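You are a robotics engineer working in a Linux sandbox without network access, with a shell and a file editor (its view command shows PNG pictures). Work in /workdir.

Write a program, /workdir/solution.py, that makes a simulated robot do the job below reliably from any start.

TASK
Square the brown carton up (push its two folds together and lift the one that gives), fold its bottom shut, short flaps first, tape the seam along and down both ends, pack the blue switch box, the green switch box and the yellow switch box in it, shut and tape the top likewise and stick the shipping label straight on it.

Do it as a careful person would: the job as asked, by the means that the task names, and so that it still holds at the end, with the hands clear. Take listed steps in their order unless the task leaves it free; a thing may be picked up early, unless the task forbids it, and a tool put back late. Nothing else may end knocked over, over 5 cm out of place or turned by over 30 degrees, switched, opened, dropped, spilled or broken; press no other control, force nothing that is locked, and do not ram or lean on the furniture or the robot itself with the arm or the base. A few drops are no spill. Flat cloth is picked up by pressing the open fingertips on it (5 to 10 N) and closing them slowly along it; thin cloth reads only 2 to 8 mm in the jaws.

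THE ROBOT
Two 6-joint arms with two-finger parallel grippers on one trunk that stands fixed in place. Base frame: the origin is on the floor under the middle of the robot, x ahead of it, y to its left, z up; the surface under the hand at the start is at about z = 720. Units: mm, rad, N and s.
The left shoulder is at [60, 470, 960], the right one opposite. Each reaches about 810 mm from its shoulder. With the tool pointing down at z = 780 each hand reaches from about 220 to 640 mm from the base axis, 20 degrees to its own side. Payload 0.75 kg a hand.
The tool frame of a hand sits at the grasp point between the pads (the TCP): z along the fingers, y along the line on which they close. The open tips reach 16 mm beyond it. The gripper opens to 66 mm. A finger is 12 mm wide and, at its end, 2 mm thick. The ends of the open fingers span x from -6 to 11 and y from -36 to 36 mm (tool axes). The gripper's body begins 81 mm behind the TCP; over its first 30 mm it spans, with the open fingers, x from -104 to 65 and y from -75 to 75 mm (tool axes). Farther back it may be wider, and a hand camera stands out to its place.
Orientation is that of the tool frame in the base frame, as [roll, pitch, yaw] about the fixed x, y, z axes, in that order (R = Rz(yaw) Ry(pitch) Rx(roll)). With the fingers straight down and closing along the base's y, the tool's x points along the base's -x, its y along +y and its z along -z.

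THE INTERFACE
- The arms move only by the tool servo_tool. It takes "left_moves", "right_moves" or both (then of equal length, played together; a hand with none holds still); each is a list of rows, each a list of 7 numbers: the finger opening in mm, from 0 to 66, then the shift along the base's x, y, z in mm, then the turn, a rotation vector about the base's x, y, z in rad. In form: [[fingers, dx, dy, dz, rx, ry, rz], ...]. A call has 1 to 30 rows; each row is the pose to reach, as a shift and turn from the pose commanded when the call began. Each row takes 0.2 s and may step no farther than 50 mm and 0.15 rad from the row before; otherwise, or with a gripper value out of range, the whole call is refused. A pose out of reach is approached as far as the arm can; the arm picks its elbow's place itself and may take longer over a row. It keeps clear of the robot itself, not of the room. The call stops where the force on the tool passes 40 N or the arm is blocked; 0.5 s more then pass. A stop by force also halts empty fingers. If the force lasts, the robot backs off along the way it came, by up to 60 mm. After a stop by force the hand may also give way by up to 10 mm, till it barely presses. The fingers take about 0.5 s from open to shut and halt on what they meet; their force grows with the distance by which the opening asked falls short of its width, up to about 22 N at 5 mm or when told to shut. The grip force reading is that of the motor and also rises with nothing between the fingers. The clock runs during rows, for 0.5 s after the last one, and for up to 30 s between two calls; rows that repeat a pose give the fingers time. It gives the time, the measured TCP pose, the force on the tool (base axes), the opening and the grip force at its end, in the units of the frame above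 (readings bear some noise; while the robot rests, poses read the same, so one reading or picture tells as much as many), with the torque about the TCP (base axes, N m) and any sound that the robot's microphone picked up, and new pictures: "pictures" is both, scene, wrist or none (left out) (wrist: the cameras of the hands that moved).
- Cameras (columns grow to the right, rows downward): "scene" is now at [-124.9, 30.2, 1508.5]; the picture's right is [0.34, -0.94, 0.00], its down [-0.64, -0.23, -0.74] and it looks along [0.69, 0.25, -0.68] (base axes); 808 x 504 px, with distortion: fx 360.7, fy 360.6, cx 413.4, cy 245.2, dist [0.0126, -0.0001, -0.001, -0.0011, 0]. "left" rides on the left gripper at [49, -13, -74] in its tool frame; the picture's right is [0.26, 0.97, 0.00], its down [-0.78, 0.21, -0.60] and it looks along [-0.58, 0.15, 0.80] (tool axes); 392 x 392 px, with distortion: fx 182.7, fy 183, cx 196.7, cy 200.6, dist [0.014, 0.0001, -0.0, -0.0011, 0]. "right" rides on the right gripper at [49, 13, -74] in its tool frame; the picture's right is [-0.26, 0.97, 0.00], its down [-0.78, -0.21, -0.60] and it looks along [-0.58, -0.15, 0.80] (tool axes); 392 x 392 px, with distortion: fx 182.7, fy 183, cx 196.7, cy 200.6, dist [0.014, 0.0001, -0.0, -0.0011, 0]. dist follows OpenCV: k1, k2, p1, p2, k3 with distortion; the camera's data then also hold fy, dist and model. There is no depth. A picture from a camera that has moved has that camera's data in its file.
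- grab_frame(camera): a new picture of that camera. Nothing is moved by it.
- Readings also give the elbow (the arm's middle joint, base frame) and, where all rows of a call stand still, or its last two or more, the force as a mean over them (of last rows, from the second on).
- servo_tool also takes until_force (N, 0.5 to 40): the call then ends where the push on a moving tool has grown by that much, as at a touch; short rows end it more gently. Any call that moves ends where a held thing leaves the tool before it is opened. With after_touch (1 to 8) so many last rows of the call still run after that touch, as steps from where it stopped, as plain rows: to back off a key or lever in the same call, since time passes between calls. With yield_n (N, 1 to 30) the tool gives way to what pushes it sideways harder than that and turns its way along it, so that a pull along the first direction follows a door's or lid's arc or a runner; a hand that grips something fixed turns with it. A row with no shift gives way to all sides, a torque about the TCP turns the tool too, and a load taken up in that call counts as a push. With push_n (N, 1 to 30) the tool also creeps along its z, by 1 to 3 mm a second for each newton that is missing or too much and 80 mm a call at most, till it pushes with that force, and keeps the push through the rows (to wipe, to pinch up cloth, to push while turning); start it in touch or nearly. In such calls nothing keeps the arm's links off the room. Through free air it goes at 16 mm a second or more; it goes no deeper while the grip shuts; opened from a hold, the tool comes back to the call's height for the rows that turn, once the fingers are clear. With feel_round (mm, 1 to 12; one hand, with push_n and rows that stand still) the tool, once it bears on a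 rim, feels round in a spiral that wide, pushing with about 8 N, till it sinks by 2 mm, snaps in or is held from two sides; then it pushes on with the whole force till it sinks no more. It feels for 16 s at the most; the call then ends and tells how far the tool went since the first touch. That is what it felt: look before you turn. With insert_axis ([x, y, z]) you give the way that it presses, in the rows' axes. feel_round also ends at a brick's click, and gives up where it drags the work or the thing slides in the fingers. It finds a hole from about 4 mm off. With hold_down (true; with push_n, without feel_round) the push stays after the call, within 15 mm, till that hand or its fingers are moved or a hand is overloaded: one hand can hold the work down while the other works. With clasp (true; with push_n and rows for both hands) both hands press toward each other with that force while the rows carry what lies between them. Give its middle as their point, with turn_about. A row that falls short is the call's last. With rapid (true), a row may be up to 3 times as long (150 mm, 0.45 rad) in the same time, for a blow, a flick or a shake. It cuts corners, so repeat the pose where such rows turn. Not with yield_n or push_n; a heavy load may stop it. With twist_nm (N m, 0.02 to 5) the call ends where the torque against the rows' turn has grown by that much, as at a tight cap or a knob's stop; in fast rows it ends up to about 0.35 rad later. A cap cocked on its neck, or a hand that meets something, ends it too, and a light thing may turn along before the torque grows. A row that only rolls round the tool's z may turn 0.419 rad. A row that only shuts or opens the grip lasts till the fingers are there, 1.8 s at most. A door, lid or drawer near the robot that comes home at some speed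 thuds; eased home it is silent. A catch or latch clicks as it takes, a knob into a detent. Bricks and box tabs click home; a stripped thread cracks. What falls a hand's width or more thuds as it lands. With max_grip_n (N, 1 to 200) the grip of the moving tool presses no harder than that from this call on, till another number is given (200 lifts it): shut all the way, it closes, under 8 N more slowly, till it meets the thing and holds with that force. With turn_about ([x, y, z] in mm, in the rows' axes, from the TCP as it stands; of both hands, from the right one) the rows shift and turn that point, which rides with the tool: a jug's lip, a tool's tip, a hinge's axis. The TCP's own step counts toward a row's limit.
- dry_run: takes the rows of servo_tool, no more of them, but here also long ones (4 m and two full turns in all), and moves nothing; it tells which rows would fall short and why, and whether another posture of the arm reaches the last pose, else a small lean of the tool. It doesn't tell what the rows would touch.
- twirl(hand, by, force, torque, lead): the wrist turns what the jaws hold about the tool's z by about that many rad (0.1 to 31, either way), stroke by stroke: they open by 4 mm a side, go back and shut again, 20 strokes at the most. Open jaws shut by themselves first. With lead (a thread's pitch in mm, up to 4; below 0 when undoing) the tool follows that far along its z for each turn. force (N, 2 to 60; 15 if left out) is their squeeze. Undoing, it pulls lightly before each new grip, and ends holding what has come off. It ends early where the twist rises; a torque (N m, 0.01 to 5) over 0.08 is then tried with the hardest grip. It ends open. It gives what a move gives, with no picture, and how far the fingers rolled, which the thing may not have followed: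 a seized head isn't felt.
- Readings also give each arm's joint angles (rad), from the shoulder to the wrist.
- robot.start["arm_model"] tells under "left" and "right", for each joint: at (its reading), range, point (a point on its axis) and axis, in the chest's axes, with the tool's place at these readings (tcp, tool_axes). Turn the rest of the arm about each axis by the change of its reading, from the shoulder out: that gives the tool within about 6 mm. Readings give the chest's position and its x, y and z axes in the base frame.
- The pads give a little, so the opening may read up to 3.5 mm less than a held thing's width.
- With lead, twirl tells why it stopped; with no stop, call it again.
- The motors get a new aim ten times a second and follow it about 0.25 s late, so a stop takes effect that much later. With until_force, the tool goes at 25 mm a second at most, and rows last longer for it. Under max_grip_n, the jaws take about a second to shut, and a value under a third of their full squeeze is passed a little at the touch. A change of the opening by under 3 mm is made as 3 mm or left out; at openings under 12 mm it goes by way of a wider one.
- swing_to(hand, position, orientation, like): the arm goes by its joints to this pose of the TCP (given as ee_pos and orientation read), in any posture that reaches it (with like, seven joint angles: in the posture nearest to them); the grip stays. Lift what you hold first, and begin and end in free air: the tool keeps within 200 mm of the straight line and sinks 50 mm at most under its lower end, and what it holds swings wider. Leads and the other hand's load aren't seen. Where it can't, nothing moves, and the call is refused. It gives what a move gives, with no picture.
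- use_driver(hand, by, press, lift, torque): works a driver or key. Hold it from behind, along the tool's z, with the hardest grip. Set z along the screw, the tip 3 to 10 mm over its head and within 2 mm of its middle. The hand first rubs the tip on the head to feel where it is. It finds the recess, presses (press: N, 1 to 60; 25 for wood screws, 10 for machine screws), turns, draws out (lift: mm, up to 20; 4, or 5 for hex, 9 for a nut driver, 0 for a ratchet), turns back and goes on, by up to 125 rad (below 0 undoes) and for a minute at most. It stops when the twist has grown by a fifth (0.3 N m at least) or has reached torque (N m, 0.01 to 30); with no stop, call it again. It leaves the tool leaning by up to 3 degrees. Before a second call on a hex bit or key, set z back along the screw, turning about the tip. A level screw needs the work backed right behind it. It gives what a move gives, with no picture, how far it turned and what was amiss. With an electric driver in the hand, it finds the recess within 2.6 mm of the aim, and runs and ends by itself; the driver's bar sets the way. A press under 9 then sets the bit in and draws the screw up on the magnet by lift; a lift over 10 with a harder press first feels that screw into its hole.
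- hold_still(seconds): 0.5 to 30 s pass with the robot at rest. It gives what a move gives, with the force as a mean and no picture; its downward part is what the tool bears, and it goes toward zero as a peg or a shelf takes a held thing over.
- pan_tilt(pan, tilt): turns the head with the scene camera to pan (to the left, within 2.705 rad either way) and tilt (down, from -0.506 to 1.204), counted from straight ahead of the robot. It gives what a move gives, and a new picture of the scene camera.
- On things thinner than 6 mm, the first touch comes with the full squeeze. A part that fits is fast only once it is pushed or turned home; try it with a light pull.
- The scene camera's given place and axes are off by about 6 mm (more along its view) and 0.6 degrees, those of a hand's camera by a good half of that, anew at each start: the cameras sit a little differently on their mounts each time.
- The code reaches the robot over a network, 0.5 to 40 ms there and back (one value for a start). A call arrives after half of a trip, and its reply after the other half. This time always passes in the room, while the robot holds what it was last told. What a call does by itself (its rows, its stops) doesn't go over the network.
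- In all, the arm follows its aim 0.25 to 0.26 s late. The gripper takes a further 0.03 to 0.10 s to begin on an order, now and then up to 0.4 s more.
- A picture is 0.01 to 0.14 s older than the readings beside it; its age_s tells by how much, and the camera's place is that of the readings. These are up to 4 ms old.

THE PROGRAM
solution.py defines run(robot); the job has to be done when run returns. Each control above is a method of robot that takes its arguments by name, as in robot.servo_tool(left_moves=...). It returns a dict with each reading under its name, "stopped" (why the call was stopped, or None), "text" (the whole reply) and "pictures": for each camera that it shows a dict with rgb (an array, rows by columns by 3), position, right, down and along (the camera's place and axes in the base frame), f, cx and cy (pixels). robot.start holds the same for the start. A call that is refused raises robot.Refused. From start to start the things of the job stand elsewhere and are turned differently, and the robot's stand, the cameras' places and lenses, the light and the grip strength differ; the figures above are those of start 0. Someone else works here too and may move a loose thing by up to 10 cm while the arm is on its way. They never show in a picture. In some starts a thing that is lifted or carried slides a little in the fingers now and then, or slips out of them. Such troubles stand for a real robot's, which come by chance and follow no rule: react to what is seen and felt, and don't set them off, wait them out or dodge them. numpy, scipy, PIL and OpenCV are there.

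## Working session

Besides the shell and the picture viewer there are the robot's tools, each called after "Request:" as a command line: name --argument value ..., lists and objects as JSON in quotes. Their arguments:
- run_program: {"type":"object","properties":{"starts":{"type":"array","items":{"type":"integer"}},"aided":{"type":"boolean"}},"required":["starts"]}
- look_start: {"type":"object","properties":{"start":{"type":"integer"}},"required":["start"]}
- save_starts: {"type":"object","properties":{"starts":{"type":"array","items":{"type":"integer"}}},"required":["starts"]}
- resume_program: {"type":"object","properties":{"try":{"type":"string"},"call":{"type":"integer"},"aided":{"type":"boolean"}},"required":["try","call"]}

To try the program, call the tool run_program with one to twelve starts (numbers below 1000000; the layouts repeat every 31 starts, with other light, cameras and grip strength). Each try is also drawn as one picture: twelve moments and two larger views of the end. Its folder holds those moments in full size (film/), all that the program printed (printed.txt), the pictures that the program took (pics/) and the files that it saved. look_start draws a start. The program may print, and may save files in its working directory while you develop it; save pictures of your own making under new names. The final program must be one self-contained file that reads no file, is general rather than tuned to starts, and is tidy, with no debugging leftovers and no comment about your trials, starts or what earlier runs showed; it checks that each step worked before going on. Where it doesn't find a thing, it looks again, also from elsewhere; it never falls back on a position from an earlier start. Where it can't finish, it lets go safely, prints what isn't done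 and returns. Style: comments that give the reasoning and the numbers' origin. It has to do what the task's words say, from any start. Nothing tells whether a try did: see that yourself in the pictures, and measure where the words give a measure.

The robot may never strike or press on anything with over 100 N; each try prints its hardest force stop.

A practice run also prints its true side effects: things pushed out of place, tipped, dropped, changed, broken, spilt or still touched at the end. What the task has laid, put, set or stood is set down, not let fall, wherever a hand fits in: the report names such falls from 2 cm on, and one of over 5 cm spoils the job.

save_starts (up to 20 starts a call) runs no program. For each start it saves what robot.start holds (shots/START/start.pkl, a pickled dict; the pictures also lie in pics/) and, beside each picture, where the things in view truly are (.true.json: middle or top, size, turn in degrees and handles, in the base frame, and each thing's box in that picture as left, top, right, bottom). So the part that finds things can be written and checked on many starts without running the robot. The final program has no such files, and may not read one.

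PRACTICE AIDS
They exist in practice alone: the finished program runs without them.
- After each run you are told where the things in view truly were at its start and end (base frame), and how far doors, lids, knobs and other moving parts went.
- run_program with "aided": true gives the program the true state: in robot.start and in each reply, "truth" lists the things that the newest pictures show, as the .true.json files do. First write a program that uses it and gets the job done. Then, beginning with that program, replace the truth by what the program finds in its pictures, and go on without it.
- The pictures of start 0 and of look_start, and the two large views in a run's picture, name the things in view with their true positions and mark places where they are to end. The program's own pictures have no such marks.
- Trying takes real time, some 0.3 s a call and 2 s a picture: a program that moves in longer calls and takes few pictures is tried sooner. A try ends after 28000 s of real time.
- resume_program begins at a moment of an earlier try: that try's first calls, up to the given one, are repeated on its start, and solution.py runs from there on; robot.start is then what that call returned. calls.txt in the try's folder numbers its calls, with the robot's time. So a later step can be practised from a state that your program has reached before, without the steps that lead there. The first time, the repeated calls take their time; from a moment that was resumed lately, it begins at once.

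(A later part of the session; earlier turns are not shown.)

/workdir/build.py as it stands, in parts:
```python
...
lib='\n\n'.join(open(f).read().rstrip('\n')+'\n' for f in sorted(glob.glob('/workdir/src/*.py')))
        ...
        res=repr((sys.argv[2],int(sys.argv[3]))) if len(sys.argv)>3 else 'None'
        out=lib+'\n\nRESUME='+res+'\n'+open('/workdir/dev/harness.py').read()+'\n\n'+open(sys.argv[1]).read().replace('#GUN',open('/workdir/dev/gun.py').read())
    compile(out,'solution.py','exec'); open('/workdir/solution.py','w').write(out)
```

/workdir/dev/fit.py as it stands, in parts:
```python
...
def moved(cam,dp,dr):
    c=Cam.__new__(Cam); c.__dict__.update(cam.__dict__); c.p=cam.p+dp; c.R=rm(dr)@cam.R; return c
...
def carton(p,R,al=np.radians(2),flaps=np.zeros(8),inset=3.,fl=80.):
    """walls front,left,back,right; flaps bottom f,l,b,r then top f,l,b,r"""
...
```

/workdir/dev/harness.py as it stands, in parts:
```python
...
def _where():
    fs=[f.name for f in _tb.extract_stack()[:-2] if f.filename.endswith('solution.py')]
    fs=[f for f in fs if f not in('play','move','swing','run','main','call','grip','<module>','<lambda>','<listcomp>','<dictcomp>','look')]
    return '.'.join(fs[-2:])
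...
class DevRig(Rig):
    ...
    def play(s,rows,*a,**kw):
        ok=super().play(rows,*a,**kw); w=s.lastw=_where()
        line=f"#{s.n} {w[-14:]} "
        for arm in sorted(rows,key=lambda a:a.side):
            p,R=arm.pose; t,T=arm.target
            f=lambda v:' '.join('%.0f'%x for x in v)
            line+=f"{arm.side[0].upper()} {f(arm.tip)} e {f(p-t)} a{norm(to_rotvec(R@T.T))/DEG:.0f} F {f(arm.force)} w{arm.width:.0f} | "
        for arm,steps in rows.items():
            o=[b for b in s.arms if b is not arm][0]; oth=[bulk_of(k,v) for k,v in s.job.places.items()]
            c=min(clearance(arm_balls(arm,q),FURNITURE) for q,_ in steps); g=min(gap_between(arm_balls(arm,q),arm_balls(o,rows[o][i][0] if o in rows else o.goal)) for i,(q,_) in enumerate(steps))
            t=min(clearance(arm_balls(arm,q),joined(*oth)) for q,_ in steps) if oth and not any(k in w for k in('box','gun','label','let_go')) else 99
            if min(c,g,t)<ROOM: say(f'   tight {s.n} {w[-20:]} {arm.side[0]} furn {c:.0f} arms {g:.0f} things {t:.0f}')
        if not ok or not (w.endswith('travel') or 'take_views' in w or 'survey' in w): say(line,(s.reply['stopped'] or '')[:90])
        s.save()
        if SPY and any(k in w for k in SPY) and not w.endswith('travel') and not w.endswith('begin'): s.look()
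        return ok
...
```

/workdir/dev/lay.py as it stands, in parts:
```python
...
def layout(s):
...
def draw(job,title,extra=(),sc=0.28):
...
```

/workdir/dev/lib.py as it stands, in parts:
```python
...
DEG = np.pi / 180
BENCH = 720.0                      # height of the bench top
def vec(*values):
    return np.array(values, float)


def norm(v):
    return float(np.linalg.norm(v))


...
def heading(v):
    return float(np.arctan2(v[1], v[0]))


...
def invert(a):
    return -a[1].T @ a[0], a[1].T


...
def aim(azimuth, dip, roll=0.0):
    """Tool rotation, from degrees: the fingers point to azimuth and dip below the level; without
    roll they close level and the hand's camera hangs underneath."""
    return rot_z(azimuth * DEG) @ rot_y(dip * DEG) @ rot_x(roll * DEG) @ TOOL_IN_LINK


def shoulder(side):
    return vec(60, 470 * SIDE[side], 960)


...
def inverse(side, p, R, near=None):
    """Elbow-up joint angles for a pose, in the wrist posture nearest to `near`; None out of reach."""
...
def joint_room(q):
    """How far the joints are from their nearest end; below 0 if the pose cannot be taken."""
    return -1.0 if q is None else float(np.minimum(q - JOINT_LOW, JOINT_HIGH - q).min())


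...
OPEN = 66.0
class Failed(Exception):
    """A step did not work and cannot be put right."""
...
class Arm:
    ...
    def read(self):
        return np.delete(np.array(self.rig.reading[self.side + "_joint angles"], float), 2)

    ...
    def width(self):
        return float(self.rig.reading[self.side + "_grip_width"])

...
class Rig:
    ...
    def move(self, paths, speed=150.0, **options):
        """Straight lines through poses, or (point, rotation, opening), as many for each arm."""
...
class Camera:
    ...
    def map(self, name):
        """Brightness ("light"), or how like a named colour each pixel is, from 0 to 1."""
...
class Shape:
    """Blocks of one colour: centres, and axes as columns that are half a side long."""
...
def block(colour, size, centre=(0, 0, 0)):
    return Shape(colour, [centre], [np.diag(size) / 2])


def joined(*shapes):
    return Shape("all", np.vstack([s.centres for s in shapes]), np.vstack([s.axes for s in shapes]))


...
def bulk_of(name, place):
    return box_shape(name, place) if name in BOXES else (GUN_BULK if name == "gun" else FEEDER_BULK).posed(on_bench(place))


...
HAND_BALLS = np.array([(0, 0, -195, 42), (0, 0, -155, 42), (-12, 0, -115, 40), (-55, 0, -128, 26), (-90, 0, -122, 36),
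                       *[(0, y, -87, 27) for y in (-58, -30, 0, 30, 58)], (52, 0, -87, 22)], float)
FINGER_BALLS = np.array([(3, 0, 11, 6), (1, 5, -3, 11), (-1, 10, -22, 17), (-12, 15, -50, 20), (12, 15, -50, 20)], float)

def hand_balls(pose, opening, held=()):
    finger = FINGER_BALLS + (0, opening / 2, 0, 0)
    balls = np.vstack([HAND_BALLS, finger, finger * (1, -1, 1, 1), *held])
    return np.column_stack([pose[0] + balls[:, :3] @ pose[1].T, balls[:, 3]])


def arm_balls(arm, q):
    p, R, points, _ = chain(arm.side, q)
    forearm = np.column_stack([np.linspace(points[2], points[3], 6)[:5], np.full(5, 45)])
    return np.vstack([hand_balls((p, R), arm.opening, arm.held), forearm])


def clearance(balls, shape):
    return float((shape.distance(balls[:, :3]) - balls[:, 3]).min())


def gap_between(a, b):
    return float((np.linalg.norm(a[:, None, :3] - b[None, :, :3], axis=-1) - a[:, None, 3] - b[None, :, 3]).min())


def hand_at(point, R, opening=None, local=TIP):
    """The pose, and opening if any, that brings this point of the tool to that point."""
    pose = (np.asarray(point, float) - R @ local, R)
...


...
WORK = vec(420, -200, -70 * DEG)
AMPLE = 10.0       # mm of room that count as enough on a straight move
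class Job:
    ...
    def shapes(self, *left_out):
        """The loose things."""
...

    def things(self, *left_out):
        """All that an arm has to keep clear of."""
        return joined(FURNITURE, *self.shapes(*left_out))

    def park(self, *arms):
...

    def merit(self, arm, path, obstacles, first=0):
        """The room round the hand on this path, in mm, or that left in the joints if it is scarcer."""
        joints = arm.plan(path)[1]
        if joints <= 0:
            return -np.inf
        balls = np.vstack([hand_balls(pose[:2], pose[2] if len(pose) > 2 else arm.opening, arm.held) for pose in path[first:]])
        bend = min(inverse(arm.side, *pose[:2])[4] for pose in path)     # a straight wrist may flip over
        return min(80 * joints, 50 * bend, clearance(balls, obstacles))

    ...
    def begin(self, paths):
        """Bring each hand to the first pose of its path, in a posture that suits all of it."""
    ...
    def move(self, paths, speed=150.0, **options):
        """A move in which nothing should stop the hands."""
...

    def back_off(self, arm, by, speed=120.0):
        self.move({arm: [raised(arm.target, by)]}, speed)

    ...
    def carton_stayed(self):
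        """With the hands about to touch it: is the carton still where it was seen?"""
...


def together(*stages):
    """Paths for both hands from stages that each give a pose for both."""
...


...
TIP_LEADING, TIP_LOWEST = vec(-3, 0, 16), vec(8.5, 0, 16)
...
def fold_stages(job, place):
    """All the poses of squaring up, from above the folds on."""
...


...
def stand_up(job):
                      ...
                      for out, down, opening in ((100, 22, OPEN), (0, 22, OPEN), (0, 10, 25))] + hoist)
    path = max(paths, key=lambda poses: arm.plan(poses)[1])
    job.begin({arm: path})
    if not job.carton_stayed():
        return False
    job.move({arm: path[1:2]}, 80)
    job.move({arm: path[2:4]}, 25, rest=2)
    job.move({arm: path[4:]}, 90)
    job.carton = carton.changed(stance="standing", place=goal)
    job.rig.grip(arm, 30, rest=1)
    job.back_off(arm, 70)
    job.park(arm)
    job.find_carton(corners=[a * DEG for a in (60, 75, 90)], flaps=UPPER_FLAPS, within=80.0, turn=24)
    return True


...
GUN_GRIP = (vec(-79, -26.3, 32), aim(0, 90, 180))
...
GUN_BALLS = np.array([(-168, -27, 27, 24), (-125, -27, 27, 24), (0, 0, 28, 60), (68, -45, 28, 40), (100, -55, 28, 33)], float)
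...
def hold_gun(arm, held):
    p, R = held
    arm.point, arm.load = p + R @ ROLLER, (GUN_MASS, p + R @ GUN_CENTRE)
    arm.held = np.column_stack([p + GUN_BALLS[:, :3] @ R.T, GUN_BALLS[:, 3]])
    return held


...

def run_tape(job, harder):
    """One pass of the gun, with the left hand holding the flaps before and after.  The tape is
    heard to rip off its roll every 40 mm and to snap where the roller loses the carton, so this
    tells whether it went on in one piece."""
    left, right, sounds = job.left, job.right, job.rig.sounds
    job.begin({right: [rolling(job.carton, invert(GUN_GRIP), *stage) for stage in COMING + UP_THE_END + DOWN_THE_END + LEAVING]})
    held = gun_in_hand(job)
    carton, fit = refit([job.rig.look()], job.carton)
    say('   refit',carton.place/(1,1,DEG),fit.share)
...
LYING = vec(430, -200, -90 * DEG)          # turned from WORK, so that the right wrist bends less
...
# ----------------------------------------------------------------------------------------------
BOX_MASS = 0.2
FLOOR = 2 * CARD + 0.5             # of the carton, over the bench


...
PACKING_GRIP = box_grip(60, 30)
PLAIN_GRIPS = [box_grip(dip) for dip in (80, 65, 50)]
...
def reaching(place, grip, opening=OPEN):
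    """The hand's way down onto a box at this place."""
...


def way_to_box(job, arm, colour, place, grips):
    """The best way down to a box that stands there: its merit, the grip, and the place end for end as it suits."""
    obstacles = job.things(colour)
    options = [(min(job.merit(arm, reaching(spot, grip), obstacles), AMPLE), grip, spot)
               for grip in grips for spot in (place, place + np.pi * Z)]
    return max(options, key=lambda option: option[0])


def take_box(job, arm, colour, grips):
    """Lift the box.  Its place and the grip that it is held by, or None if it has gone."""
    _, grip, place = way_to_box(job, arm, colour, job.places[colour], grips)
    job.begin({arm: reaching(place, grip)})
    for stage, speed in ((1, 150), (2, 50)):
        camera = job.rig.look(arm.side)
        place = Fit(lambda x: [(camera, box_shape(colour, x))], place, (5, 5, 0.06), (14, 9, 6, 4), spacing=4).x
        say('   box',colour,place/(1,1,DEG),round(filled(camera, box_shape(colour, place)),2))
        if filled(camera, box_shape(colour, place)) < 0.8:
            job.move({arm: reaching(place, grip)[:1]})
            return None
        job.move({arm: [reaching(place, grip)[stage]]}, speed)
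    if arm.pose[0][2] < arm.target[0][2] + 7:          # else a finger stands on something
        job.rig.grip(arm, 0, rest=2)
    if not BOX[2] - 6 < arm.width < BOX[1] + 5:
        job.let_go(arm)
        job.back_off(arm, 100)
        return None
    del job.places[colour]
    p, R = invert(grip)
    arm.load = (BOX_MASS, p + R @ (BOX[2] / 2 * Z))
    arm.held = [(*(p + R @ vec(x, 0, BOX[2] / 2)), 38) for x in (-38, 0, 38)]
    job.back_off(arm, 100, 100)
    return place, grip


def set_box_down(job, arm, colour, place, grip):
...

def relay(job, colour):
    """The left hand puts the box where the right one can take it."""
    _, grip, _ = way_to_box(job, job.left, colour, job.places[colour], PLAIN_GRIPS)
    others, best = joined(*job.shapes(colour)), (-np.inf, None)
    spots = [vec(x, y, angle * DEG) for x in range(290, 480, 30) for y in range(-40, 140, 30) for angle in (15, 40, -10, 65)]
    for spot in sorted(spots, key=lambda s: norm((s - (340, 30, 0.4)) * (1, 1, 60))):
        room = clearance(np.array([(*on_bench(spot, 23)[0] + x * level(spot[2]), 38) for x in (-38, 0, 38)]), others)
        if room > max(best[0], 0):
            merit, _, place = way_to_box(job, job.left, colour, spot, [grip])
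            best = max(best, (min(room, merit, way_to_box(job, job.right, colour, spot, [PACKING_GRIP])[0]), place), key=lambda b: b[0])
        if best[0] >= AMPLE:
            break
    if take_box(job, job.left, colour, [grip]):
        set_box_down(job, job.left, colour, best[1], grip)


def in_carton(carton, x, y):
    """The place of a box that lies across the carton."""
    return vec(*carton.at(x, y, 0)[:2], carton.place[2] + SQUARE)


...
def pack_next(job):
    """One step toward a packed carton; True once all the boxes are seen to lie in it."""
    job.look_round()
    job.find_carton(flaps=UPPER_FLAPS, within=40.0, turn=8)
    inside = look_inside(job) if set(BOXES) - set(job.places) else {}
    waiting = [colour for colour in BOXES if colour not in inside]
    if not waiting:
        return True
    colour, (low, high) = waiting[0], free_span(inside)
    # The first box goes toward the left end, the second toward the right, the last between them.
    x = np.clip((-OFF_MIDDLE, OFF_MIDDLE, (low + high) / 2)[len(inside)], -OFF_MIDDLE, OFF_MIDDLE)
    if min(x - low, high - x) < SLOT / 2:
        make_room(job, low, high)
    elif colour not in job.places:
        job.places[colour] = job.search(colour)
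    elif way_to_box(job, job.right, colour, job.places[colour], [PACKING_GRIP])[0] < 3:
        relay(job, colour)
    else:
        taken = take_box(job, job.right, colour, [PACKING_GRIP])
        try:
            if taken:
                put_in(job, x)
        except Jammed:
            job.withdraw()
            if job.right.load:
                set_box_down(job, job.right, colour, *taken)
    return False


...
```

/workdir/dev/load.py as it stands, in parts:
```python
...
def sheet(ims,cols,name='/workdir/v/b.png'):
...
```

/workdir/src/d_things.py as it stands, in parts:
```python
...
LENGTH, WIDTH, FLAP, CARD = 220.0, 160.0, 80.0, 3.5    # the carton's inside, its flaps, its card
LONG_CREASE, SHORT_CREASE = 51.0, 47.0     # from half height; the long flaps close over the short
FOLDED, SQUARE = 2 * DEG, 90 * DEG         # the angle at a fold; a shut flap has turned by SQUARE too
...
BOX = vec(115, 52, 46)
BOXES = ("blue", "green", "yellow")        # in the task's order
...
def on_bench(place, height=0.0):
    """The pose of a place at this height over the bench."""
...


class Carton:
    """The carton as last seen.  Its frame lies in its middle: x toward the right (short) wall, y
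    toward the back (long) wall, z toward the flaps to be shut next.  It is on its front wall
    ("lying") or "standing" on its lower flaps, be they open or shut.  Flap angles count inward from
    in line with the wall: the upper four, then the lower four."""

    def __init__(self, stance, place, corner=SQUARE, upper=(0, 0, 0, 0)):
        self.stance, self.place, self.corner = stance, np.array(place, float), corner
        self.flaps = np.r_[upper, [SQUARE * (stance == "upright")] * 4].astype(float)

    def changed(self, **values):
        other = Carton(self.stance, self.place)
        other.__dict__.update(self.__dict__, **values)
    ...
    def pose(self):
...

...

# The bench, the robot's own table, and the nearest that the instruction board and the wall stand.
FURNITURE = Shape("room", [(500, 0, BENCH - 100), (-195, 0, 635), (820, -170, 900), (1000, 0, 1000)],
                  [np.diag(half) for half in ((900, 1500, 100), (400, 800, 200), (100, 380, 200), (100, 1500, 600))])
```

```bash
cd /workdir && python3 - <<'E'
import re
def sub(f,a,b):
    s=open('src/'+f).read(); assert a in s,(f,a); open('src/'+f,'w').write(s.replace(a,b))
sub('d_things.py','''It is on its front wall
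    ("lying") or "standing" on its lower flaps, be they open or shut.  Flap angles count inward from
    in line with the wall: the upper four, then the lower four."""''','''It is "lying" on its front
    wall, "inverted" on its open top flaps, or "upright" on its shut bottom.  Flap angles count
    inward from in line with the wall: the upper four, then the lower four."""''')
sub('i_square.py','stance="standing"','stance="inverted"')
sub('d_things.py','''# The bench, the robot's own table, and the nearest that the instruction board and the wall stand.
FURNITURE = Shape("room", [(500, 0, BENCH - 100), (-195, 0, 635), (820, -170, 900), (1000, 0, 1000)],
                  [np.diag(half) for half in ((900, 1500, 100), (400, 800, 200), (100, 380, 200), (100, 1500, 600))])''',
'''# The robot's own table, and the nearest that the instruction board and the wall stand.
FURNITURE = joined(block("room", (800, 1600, 400), (-195, 0, 635)), block("room", (200, 760, 400), (820, -170, 900)),
                   block("room", (200, 3000, 1200), (1000, 0, 1000)))
BENCH_TOP = block("room", (1800, 3000, 200), (500, 0, BENCH - 100))''')
sub('h_job.py','return joined(FURNITURE, *self.shapes(*left_out))','return joined(FURNITURE, *self.shapes(*left_out), *([] if "bench" in left_out else [BENCH_TOP]))')
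sub('f_travel.py','''def arm_balls(arm, q):''','''def arm_balls(arm, q, opening=None):''')
sub('f_travel.py','hand_balls((p, R), arm.opening, arm.held), forearm','hand_balls((p, R), arm.opening if opening is None else opening, arm.held), forearm')
sub('h_job.py','''        balls = np.vstack([hand_balls(pose[:2], pose[2] if len(pose) > 2 else arm.opening, arm.held) for pose in path[first:]])
        bend = min(inverse(arm.side, *pose[:2])[4] for pose in path)     # a straight wrist may flip over
''','''        postures = [inverse(arm.side, *pose[:2]) for pose in path]
        balls = np.vstack([arm_balls(arm, q, *pose[2:]) for q, pose in zip(postures[first:], path[first:])])
        bend = min(q[4] for q in postures)                 # a straight wrist may flip over
''')
sub('h_job.py','"""The room round the hand on this path','"""The room round the arm on this path')
sub('i_square.py','gap=12)','gap=10)')
# boxes: general shifting
s=open('src/m_pack.py').read()
a=s.index('def way_to_box'); b=s.index('def take_box')
s=s[:a]+'''def way_to_box(job, arm, place, grips, obstacles):
    """The best way down to a box that stands there: its merit, the grip, and the place end for end as it suits."""
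    options = [(min(job.merit(arm, reaching(spot, grip), obstacles), AMPLE), grip, spot)
               for grip in grips for spot in (place, place + np.pi * Z)]
    return max(options, key=lambda option: option[0])


'''+s[b:]
s=s.replace("way_to_box(job, arm, colour, job.places[colour], grips)","way_to_box(job, arm, job.places[colour], grips, job.things(colour))")
a=s.index('def relay'); b=s.index('def in_carton')
s=s[:a]+'''def shift_box(job, colour, reserved=None):
    """Set the box down clear of these balls; if at all possible, where the right hand can pack it from."""
    source, now = job.places[colour], job.things(colour)
    later = joined(job.things(colour, "carton"), Carton("upright", WORK).shape())
    others = joined(*job.shapes(colour), Carton("upright", WORK).shape())
    # The bench's near and left edges may lie close, but things that stand on it show how far it goes.
    standing = np.array([place for name, place in job.places.items() if name != "gun"])
    spots = [vec(x, y, 0) for x in np.arange(min(standing[:, 0].min(), 320), 680, 20) for y in np.arange(standing[:, 1].max(), -560, -20)]
    holds = [(arm, way_to_box(job, arm, source, [grip], now)[0], grip) for arm in (job.right, job.left) for grip in PLAIN_GRIPS]
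    best = (0.0, None)
    for spot in sorted(spots, key=lambda s: norm(s[:2] - source[:2])):
        for turn in (0, -30, 30, -60, 60, 90):
            spot[2] = heading(spot - shoulder("right")) + turn * DEG
            balls = placed(BOX_BALLS, spot)
            room = min(clearance(balls, others), AMPLE if reserved is None else gap_between(balls, reserved)) + 6
            if min(room, AMPLE) + 5 <= max(best[0], 5):
                continue
            packing = way_to_box(job, job.right, spot, [PACKING_GRIP], later)[0]
            for arm, taking, grip in holds:
                # Where the right hand cannot pack it from, the left one has to fetch it again.
                most = min(room, taking, packing) + 5 if packing > 3 else min(room, taking) * (arm is job.left and reserved is not None)
                if most > best[0]:
                    setting, _, place = way_to_box(job, arm, spot, [grip], now if packing > 3 else joined(now, later))
                    best = max(best, (min(most, setting + 5 * (packing > 3) * (setting > 3)), (arm, grip, place.copy())), key=lambda b: b[0])
        if best[0] >= AMPLE + 5:
            break
    if best[1] is None:
        raise Failed(f"there is no other place for the {colour} box")
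    arm, grip, place = best[1]
    say('   shift',colour,arm.side,round(best[0],1),source/(1,1,DEG),place/(1,1,DEG))
    if take_box(job, arm, colour, [grip]):
        set_box_down(job, arm, colour, place, grip)


'''+s[b:]
s=s.replace("way_to_box(job, job.right, colour, job.places[colour], [PACKING_GRIP])[0] < 3:\n        relay(job, colour)","way_to_box(job, job.right, job.places[colour], [PACKING_GRIP], job.things(colour))[0] < 2:\n        shift_box(job, colour)")
s=s.replace("    arm.held = [(*(p + R @ vec(x, 0, BOX[2] / 2)), 38) for x in (-38, 0, 38)]\n","    arm.held = moved(BOX_BALLS, (p, R))\n")
s=s.replace("BOX_MASS = 0.2\n","BOX_MASS = 0.2\nBOX_BALLS = np.array([(x, 0, BOX[2] / 2, 38) for x in (-38, 0, 38)])\n")
open('src/m_pack.py','w').write(s)
sub('f_travel.py','''def hand_balls(pose, opening, held=()):
    finger = FINGER_BALLS + (0, opening / 2, 0, 0)
    balls = np.vstack([HAND_BALLS, finger, finger * (1, -1, 1, 1), *held])
    return np.column_stack([pose[0] + balls[:, :3] @ pose[1].T, balls[:, 3]])
''','''def moved(balls, pose):
    return np.column_stack([pose[0] + balls[:, :3] @ pose[1].T, balls[:, 3]])


def placed(balls, *places):
    return np.vstack([moved(balls, on_bench(place)) for place in places])


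def hand_balls(pose, opening, held=()):
    finger = FINGER_BALLS + (0, opening / 2, 0, 0)
    return moved(np.vstack([HAND_BALLS, finger, finger * (1, -1, 1, 1), *held]), pose)
''')
sub('k_tape.py','arm.held = np.column_stack([p + GUN_BALLS[:, :3] @ R.T, GUN_BALLS[:, 3]])','arm.held = moved(GUN_BALLS, held)')
s=open('dev/harness.py').read().replace("clearance(arm_balls(arm,q),FURNITURE)","clearance(arm_balls(arm,q),joined(FURNITURE,BENCH_TOP))"); open('dev/harness.py','w').write(s)
E
cat > src/o_room.py <<'E'
# ----------------------------------------------------------------------------------------------
# Making room.  The flat carton lies hemmed in, or askew, or too far off for the left hand, so it
# is slid to where both hands can get at its folds, and boxes in the way are set aside.
# ----------------------------------------------------------------------------------------------
HANDY = vec(390, -160, -87 * DEG)          # where both arms are stiffest along the carton
SLIDING = 6.0                              # N on each hand
BENCH_FRICTION = 0.4


def footprint(length, width):
    """Points that fill a rectangle just over the bench, as balls of no size."""
    return np.array([(u, v, 20, 0) for u in np.linspace(-length / 2, length / 2, 13) for v in np.linspace(-width / 2, width / 2, 9)])


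FLAT_PRINT = footprint(LENGTH + WIDTH, 2 * (LONG_CREASE + FLAP))
OPEN_PRINT = footprint(LENGTH + 30, 2 * (LONG_CREASE + FLAP))


def apart(a, b):
    """How far a corner of the flat carton moves from one place to the other, roughly."""
    return norm((b - a) * (1, 1, 230))


def between(*places, step=25.0):
    return np.vstack([np.linspace(a, b, 2 + int(apart(a, b) / step)) for a, b in zip(places, places[1:])])


def plan_room(job):
    """The places through which to slide the carton (none, if it lies well), and the balls that
    fill the room needed on that way and thereafter."""
    start = job.carton.place
    things = {name: bulk_of(name, place) for name, place in job.places.items()}
    hands = np.vstack([hand_balls(pose[:2], OPEN) for stage in fold_stages(job, np.zeros(3))[1:] for pose in stage.values()]) - (0, 0, BENCH, 0)
    hands = hands[hands[:, 2] - hands[:, 3] < 95]
    at_start = {name: clearance(placed(FLAT_PRINT, start), shape) for name, shape in things.items()}

    def needed(goal):
        return np.vstack([placed(hands, goal), placed(OPEN_PRINT, *between(goal, WORK, step=80)[:-1])])

    def cost(goal, way):
        """1 for a slide, 3 for each box to be moved, and more for each thing that is passed closely."""
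        total = bool(way) + apart(goal, HANDY) / 250 + sum(map(apart, [start] + way, way)) / 500
        swept = placed(FLAT_PRINT, *between(start, *way)) if way else placed(FLAT_PRINT, goal)
        for name, shape in things.items():
            room = clearance(needed(goal) if name in BOXES else placed(hands, goal), shape) + (0 if way else 6)
            room = min(room, clearance(swept, shape) + max(12 - at_start[name], 0))
            squeeze_ = max(14 - room, 0) / 5 if room > 6 else 30 - room
            total += min(squeeze_, 3) if name in BOXES else squeeze_
        return total

    def in_reach(goal):
        return all(job.merit(arm, path, FURNITURE) > AMPLE for arm, path in together(*fold_stages(job, goal)).items())

    handy = start[0] > 335 and abs(start[2] - HANDY[2]) < 25 * DEG and in_reach(start)
    best = (cost(start, []) if handy else np.inf, start, [])
    goals = [vec(x, y, angle * DEG) for x in range(345, 470, 15) for y in range(-280, -80, 12) for angle in range(-105, -69, 5)]
    for least, goal in sorted(((cost(goal, []) + 1 + apart(start, goal) / 500, goal) for goal in goals), key=lambda g: g[0]):
        if least >= best[0]:
            break
        if apart(start, goal) > 8 and in_reach(goal):
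            turning = [vec(*spot[:2] + shift, angle) for spot in (start, goal) for shift in ((0, 0), (40, 0), (-40, 0), (0, 40), (0, -40))
                       for angle in (start[2], goal[2])]
            ways = [[goal]] + [[a, b, goal] for a, b in zip(turning[::2], turning[1::2]) if abs(goal[2] - start[2]) > 15 * DEG]
            best = min(best, *((cost(goal, way), goal, way) for way in ways), key=lambda b: b[0])
    total, goal, way = best
    say('   room',round(total,1),start/(1,1,DEG),[w/(1,1,DEG) for w in way])
    if total > 20:
        raise Failed("there is no room to square the carton up")
    swept = placed(FLAT_PRINT, *between(start, *way)) if way else placed(FLAT_PRINT, goal)
    in_sweep = [name for name in BOXES if name in things and clearance(swept, things[name]) <= min(6, at_start[name] - 6)]
    in_way = [name for name in BOXES if name in things and clearance(needed(goal), things[name]) <= 6 * bool(way)]
    return way, in_sweep or ([] if way else in_way), np.vstack([swept, needed(goal), placed(OPEN_PRINT, WORK, LYING)])


def pressing_on(arm, spot, dip, place, height=0.0):
    """A shut hand on this spot of the flat carton."""
    p, R = on_bench(place, 2 * CARD + height)
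    point = p + R @ vec(*spot, 0)
    return hand_at(point, aim(heading(point - shoulder(arm.side)) / DEG, dip), 0.0, TIP_LOWEST)


def sliding_paths(job, places):
    """For each hand, a way onto the carton, along with it and off it; None if there is none."""
    obstacles, options = job.things("carton", "bench"), {arm: [] for arm in job.rig.arms}
    for arm in options:
        for spot in [vec(u, v) for u in (-160, -95, 0, 95, 160) for v in (0, -100, 100) if u or not v]:
            for dip in (80, 72, 65):
                path = [pressing_on(arm, spot, dip, *stage) for stage in ((places[0], 70), (places[0], 12), *zip(places), (places[-1], 60))]
                if min(pose[0][0] for pose in path) > 280 and job.merit(arm, path, obstacles) > 6:
                    options[arm].append((spot, dip, path))
                    break
    # Only hands far apart can turn it; the walls are firmer than the flaps, and steep fingers grip better.
    pairs = [(min(norm(a - b), 260) - 0.3 * (abs(a[1]) + abs(b[1])) + 3 * (dip_a + dip_b), left, right)
             for a, dip_a, left in options[job.left] for b, dip_b, right in options[job.right] if norm(a - b) > 150]
    for _, left, right in sorted(pairs, key=lambda pair: -pair[0]):
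        if all(gap_between(arm_balls(job.left, inverse("left", *a[:2]), 0), arm_balls(job.right, inverse("right", *b[:2]), 0)) > 15
               for a, b in zip(left, right)):
            return {job.left: left, job.right: right}
    return None


def slide(job, way):
    """Slide the flat carton through these places, or as far as one setting of the hands allows."""
    places = between(job.carton.place, *way, step=45)
    paths = next(filter(None, (sliding_paths(job, places[:count]) for count in range(len(places), 1, -1))), None)
    if paths is None:
        raise Failed("the flat carton is out of the hands' reach")
    job.begin(paths)
    if not job.carton_stayed():
        return
    down = {arm: -SLIDING * Z for arm in paths}
    job.move({arm: path[1:2] for arm, path in paths.items()}, 100)
    job.move({arm: path[2:3] for arm, path in paths.items()}, 30, push=down, rest=1)
    for n in range(3, len(paths[job.left]) - 1):
        steps = {arm: path[n][0] - path[n - 1][0] for arm, path in paths.items()}
        job.move({arm: path[n:n + 1] for arm, path in paths.items()}, 60,
                 push={arm: down[arm] + BENCH_FRICTION * SLIDING * step / max(norm(step), 5) for arm, step in steps.items()})
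    job.move({arm: [arm.target] for arm in paths}, push=down, rest=1)
    job.move({arm: path[-1:] for arm, path in paths.items()}, 80)
    job.carton = Carton("lying", places[len(paths[job.left]) - 4], FOLDED)


def room_made(job):
    """One step toward room for squaring up; True once there is that room."""
    way, boxes, reserved = plan_room(job)
    if boxes:
        shift_box(job, boxes[0], reserved)
    elif way:
        slide(job, way)
    return not (boxes or way)
E
cat > dev/sim.py <<'E'
"""offline: plans the whole job on a layout with a robot that just follows"""
from lay import *
import lib,time,traceback
LOG=[]
def say(*a): LOG.append(' '.join(str(x) for x in a))
lib.say=say
class F: share=0.9
class FakeFit:
    def __init__(s,scene,start,*a,**k): s.x=np.array(start,float); s.share=.9; s.misses=np.zeros(9); s.expected=9
def where():
    fs=[f.name for f in traceback.extract_stack()[:-2] if f.filename.endswith('lib.py')]
    return [f for f in fs if f not in('play','move','swing','grip','<lambda>','<listcomp>','<dictcomp>','back_off','let_go','go','roll','squeeze')]
def fake(s):
    job=layout(s); rig=job.rig; rig.tight={}
    lib.Fit=FakeFit; lib.filled=lambda *a:1.0; lib.refit=lambda c,carton,*a,**k:(carton,F); lib.tape_contrast=lambda *a:1
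    lib.gun_in_hand=lambda job:lib.hold_gun(job.right,invert(GUN_GRIP))
    rig.reading=dict(rig.reading); rig.look=lambda name='scene':None; rig.call=lambda *a,**k:{}
    job.carton_stayed=lambda:True; job.find_carton=lambda **k:job.carton; job.look_round=lambda:job.park()
    def play(rows,push=None,rest=0,**k):
        w=where(); key=w[-1] if w[-1] not in('travel',) else None
        for arm,steps in rows.items():
            o=[b for b in rig.arms if b is not arm][0]
            if key:
                for i,(q,op) in enumerate(steps):
                    b=arm_balls(arm,q,op); vals={'arms':gap_between(b,arm_balls(o,rows[o][i][0] if o in rows else o.goal,rows[o][i][1] if o in rows else None)),'furn':clearance(b,FURNITURE),'joint':100*joint_room(q)}
                    for n,p in job.places.items():
                        if not(n in key or (n in BOXES and 'box' in key and n==getattr(job,'cur',None))): vals[n]=clearance(b,bulk_of(n,p))
                    for n,v in vals.items(): kk=(key,arm.side[0],n); rig.tight[kk]=min(rig.tight.get(kk,99),v)
            arm.goal,arm.opening=steps[-1]
            rig.reading[arm.side+'_joint angles']=np.insert(arm.goal-arm.offset,2,0).tolist()
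            rig.reading[arm.side+'_grip_width']=max(arm.opening,22 if any('gun' in x for x in w) else 52 if any('box' in x for x in w) else 2)
        if 'run_tape' in w: rig.sounds+=['rip']
        return True
    rig.play=play
    for n in('take_box',):
        def tb(job,arm,colour,grips,_f=ORIG): job.cur=colour; return _f(job,arm,colour,grips)
        lib.take_box=tb
    return job
ORIG=lib.take_box
def report(job,lim=6):
    return ' '.join(f'{k[0]}.{k[1]}.{k[2]}:{v:.0f}' for k,v in job.rig.tight.items() if v<lim)
E
cat > dev/a.py <<'E'
from sim import *
ims=[]
for s in eval(sys.argv[1]):
    job=fake(s); LOG.clear(); t=time.time(); first=[(job.carton.shape(),(220,220,220))]+[(bulk_of(c,job.places[c]),(220,220,220)) for c in BOXES]
    try:
        for k in range(7):
            if room_made(job): break
            job.park()
    except Failed as e: LOG.append('FAILED '+str(e))
    print(s,round(time.time()-t),'|'.join(l.strip() for l in LOG).replace('array','').replace('. ',' ').replace('  ',' ')[:420],report(job),flush=True)
    ims.append(draw(job,str(s),first))
sheet(ims,4,f'/workdir/v/{sys.argv[2]}.png')
E
python3 build.py; (python3 dev/a.py 'range(0,16)' b > /tmp/o1 2>&1 & python3 dev/a.py 'range(16,31)' c > /tmp/o2 2>&1; wait); cat /tmp/o1 /tmp/o2
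```

```text
0 10 room 4.1 [ 428 -180 -90.] [([ 390., -172., -90.])]|room 3.1 [ 390 -172 -90.] []|shift blue right 7.7 [423 65  2.] [ 620 -139  60.6]|box blue [423 65  2.] 1.0|box blue [423 65  2.] 1.0|room 0.1 [ 390 -172 -90.] [] take_box.r.green:3
1 5 room 1.3 [ 380.7 -154.2 -86.6] [([ 345., -136., -80.])]|room 0.2 [ 345 -136 -80.] [] 
2 6 room 2.0 [ 370.7 -257  -97.2] [([ 360., -280., -80.])]|room 0.5 [ 360 -280 -80.] [] 
3 2 room 4.5 [ 378 -280 -90.] [([ 345., -268., -90.])]|FAILED the flat carton is out of the hands' reach 
4 5 room 2.7 [ 476.9 -191.7 -70.7] [([ 345., -196., -80.])]|room 0.3 [ 345 -196 -80.] [] 
5 3 room 5.0 [ 331.4 -309  -70.2] [([ 345., -268., -85.])]|FAILED the flat carton is out of the hands' reach 
6 6 room 4.5 [ 357.3 -308.5 -74 ] [([ 360., -244., -80.])]|shift blue right 15.0 [402 -39 19.] [ 640 -293  47.]|box blue [402 -39 19.] 1.0|box blue [402 -39 19.] 1.0|room 1.5 [ 357.3 -308.5 -74 ] [([ 360., -244., -80.])]|FAILED the flat carton is out of the hands' reach 
7 3 room 4.7 [ 437.6 -298.1 -108.3] [([ 375., -268., -85.])]|FAILED the flat carton is out of the hands' reach 
8 11 room 4.4 [ 378 -230 -90.] [([ 360., -220., -95.])]|room 3.3 [ 360 -220 -95.] []|shift blue right 13.7 [373 15  2.] [ 620 -306  76.3]|box blue [373 15  2.] 1.0|box blue [373 15  2.] 1.0|room 0.3 [ 360 -220 -95.] [] 
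9 11 room 4.4 [ 378 -230 -90.] [([ 360., -220., -95.])]|room 3.3 [ 360 -220 -95.] []|shift blue right 13.7 [373 15  2.] [ 620 -313  75.7]|box blue [373 15  2.] 1.0|box blue [373 15  2.] 1.0|room 0.3 [ 360 -220 -95.] [] 
10 26 room 4.7 [ 462.7 -215.3 -93 ] [([ 375., -148., -85.])]|shift blue left 10.0 [438 64 -3.] [320 192  68.6]|box blue [438 64 -3.] 1.0|box blue [438 64 -3.] 1.0|room 1.7 [ 462.7 -215.3 -93 ] [([ 375., -148., -85.])]|room 1.2 [ 404.2 -170.4 -87.7] [([ 375., -148., -85.])]|room 0.1 [ 375 -148 -85.] [] 
11 6 room 2.3 [ 444.6 -244.8 -119 ] [([ 345., -268., -80.])]|FAILED the flat carton is out of the hands' reach 
12 19 room 7.8 [ 488 -209.6  7 ] [([ 390., -160., -85.])]|shift blue right 15.0 [366 -22 16.] [ 320 -434  -22.1]|box blue [366 -22 16.] 1.0|box blue [366 -22 16.] 1.0|room 4.8 [ 488 -209.6  7 ] [([ 390., -148., -85.])]|shift green right 12.5 [403 72  4.] [ 640 -414  35.5]|box green [403 72  4.] 1.0|box green [403 72  4.] 1.0|room 1.8 [ 488 -209.6  7 ] [([ 390., -148., -85.])]|room 0.1 [ 390 -148 -85.] [] 
13 6 room 1.4 [ 428 -230 -90.] [([ 375., -232., -90.])]|room 0.3 [ 375 -232 -90.] [] 
14 6 room 2.1 [ 336.1 -212  -98.9] [([ 360., -220., -100.])]|room 0.3 [ 360 -220 -100.] [] 
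15 13 room 4.2 [ 378 -180 -90.] [([ 360., -172., -95.])]|room 3.2 [ 360 -172 -95.] []|shift blue right 12.6 [373 65  2.] [ 620 -163  58.7]|box blue [373 65  2.] 1.0|box blue [373 65  2.] 1.0|room 0.2 [ 360 -172 -95.] [] 
16 2 room 1.6 [ 496.6 -265.8 -78.8] [([ 390., -256., -75.])]|FAILED the flat carton is out of the hands' reach 
17 9 room 4.3 [ 378 -230 -90.] [([ 375., -196., -95.])]|shift blue right 15.0 [373 15  2.] [ 640 -279  48.2]|box blue [373 15  2.] 1.0|box blue [373 15  2.] 1.0|room 1.3 [ 378 -230 -90.] [([ 375., -196., -95.])]|room 0.2 [ 375 -196 -95.] [] 
18 5 room 1.4 [ 468.6 -258.8 -78.8] [([ 405., -208., -80.])]|room 0.4 [ 436.8 -233.4 -79.4] [] 
19 3 room 4.6 [ 404.8 -298.5 -99.8] [([ 375., -268., -85.])]|FAILED the flat carton is out of the hands' reach 
20 6 room 2.3 [ 424.9 -155.3 -87.9] [([ 345., -160., -85.])]|room 0.6 [ 345 -160 -85.] [] 
21 7 room 1.8 [ 392.1 -209.2 -87.7] [([ 345., -184., -80.])]|room 0.2 [ 345 -184 -80.] [] 
22 2 room 1.1 [471.2 -69 -98.8] [] 
23 18 room 7.9 [ 455 -161  0.] [([ 360., -148., -75.])]|shift blue right 15.0 [352 13 -3.] [ 360 -546  -44.2]|box blue [352 13 -3.] 1.0|box blue [352 13 -3.] 1.0|room 4.9 [ 455 -161  0.] [([ 360., -148., -75.])]|shift green left 10.0 [360 105  4.] [460 194 238.9]|box green [360 105  4.] 1.0|box green [360 105  4.] 1.0|room 1.9 [ 455 -161  0.] [([ 360., -148., -75.])]|room 0.2 [ 360 -148 -75.] [] set_box_down.r.gun:4
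24 2 room 4.5 [ 378 -280 -90.] [([ 345., -268., -90.])]|FAILED the flat carton is out of the hands' reach 
25 6 room 1.5 [ 489.4 -162.4 -74.8] [([ 345., -196., -85.])]|room 0.2 [ 345 -196 -85.] [] 
26 12 room 4.3 [ 439.6 -118.3 -91.7] [([ 390., -124., -90.])]|room 3.2 [ 390 -124 -90.] []|shift blue left 6.1 [385 123  2.] [520 124  22.2]|box blue [385 123  2.] 1.0|box blue [385 123  2.] 1.0|room 0.2 [ 390 -124 -90.] [] set_box_down.l.label:4
27 10 room 4.3 [ 424.7 -239  -97.2] [([ 390., -196., -90.])]|shift blue right 15.0 [ 376  0 -171.] [ 635 -289  47.5]|box blue [376  0  9.] 1.0|box blue [376  0  9.] 1.0|room 1.3 [ 424.7 -239  -97.2] [([ 390., -196., -90.])]|room 0.3 [ 407.3 -217.5 -93.6] [] 
28 15 room 4.6 [ 357.4 -251.8 -65.2] [([ 345., -220., -95.])]|room 4.5 [ 353.3 -241.2 -75.1] [([ 345., -208., -95.])]|shift blue right 15.0 [381  8  3.] [ 633 -299  46.6]|box blue [381  8  3.] 1.0|box blue [381  8  3.] 1.0|room 1.5 [ 353.3 -241.2 -75.1] [([ 345., -208., -95.])]|room 0.3 [ 345 -208 -95.] [] 
29 27 room 3.0 [ 414.9 -158.6  -1.1] [([ 360 , -268 ,  -1.1]), ([ 360., -268., -75.]), ([ 360., -268., -75.])]|room 2.8 [ 396.6 -195.1  -1.1] [([ 360., -268., -75.])]|room 2.6 [ 380.9 -226.3 -32.8] [([ 360., -268., -75.])]|room 2.4 [ 370.5 -247.2 -53.9] [([ 360., -268., -75.])]|room 0.5 [ 360 -268 -75.] [] 
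30 8 room 1.8 [ 373.9 -138 -111.9] [([ 375., -196., -95.])]|room 0.2 [ 375 -196 -95.] [] 
```

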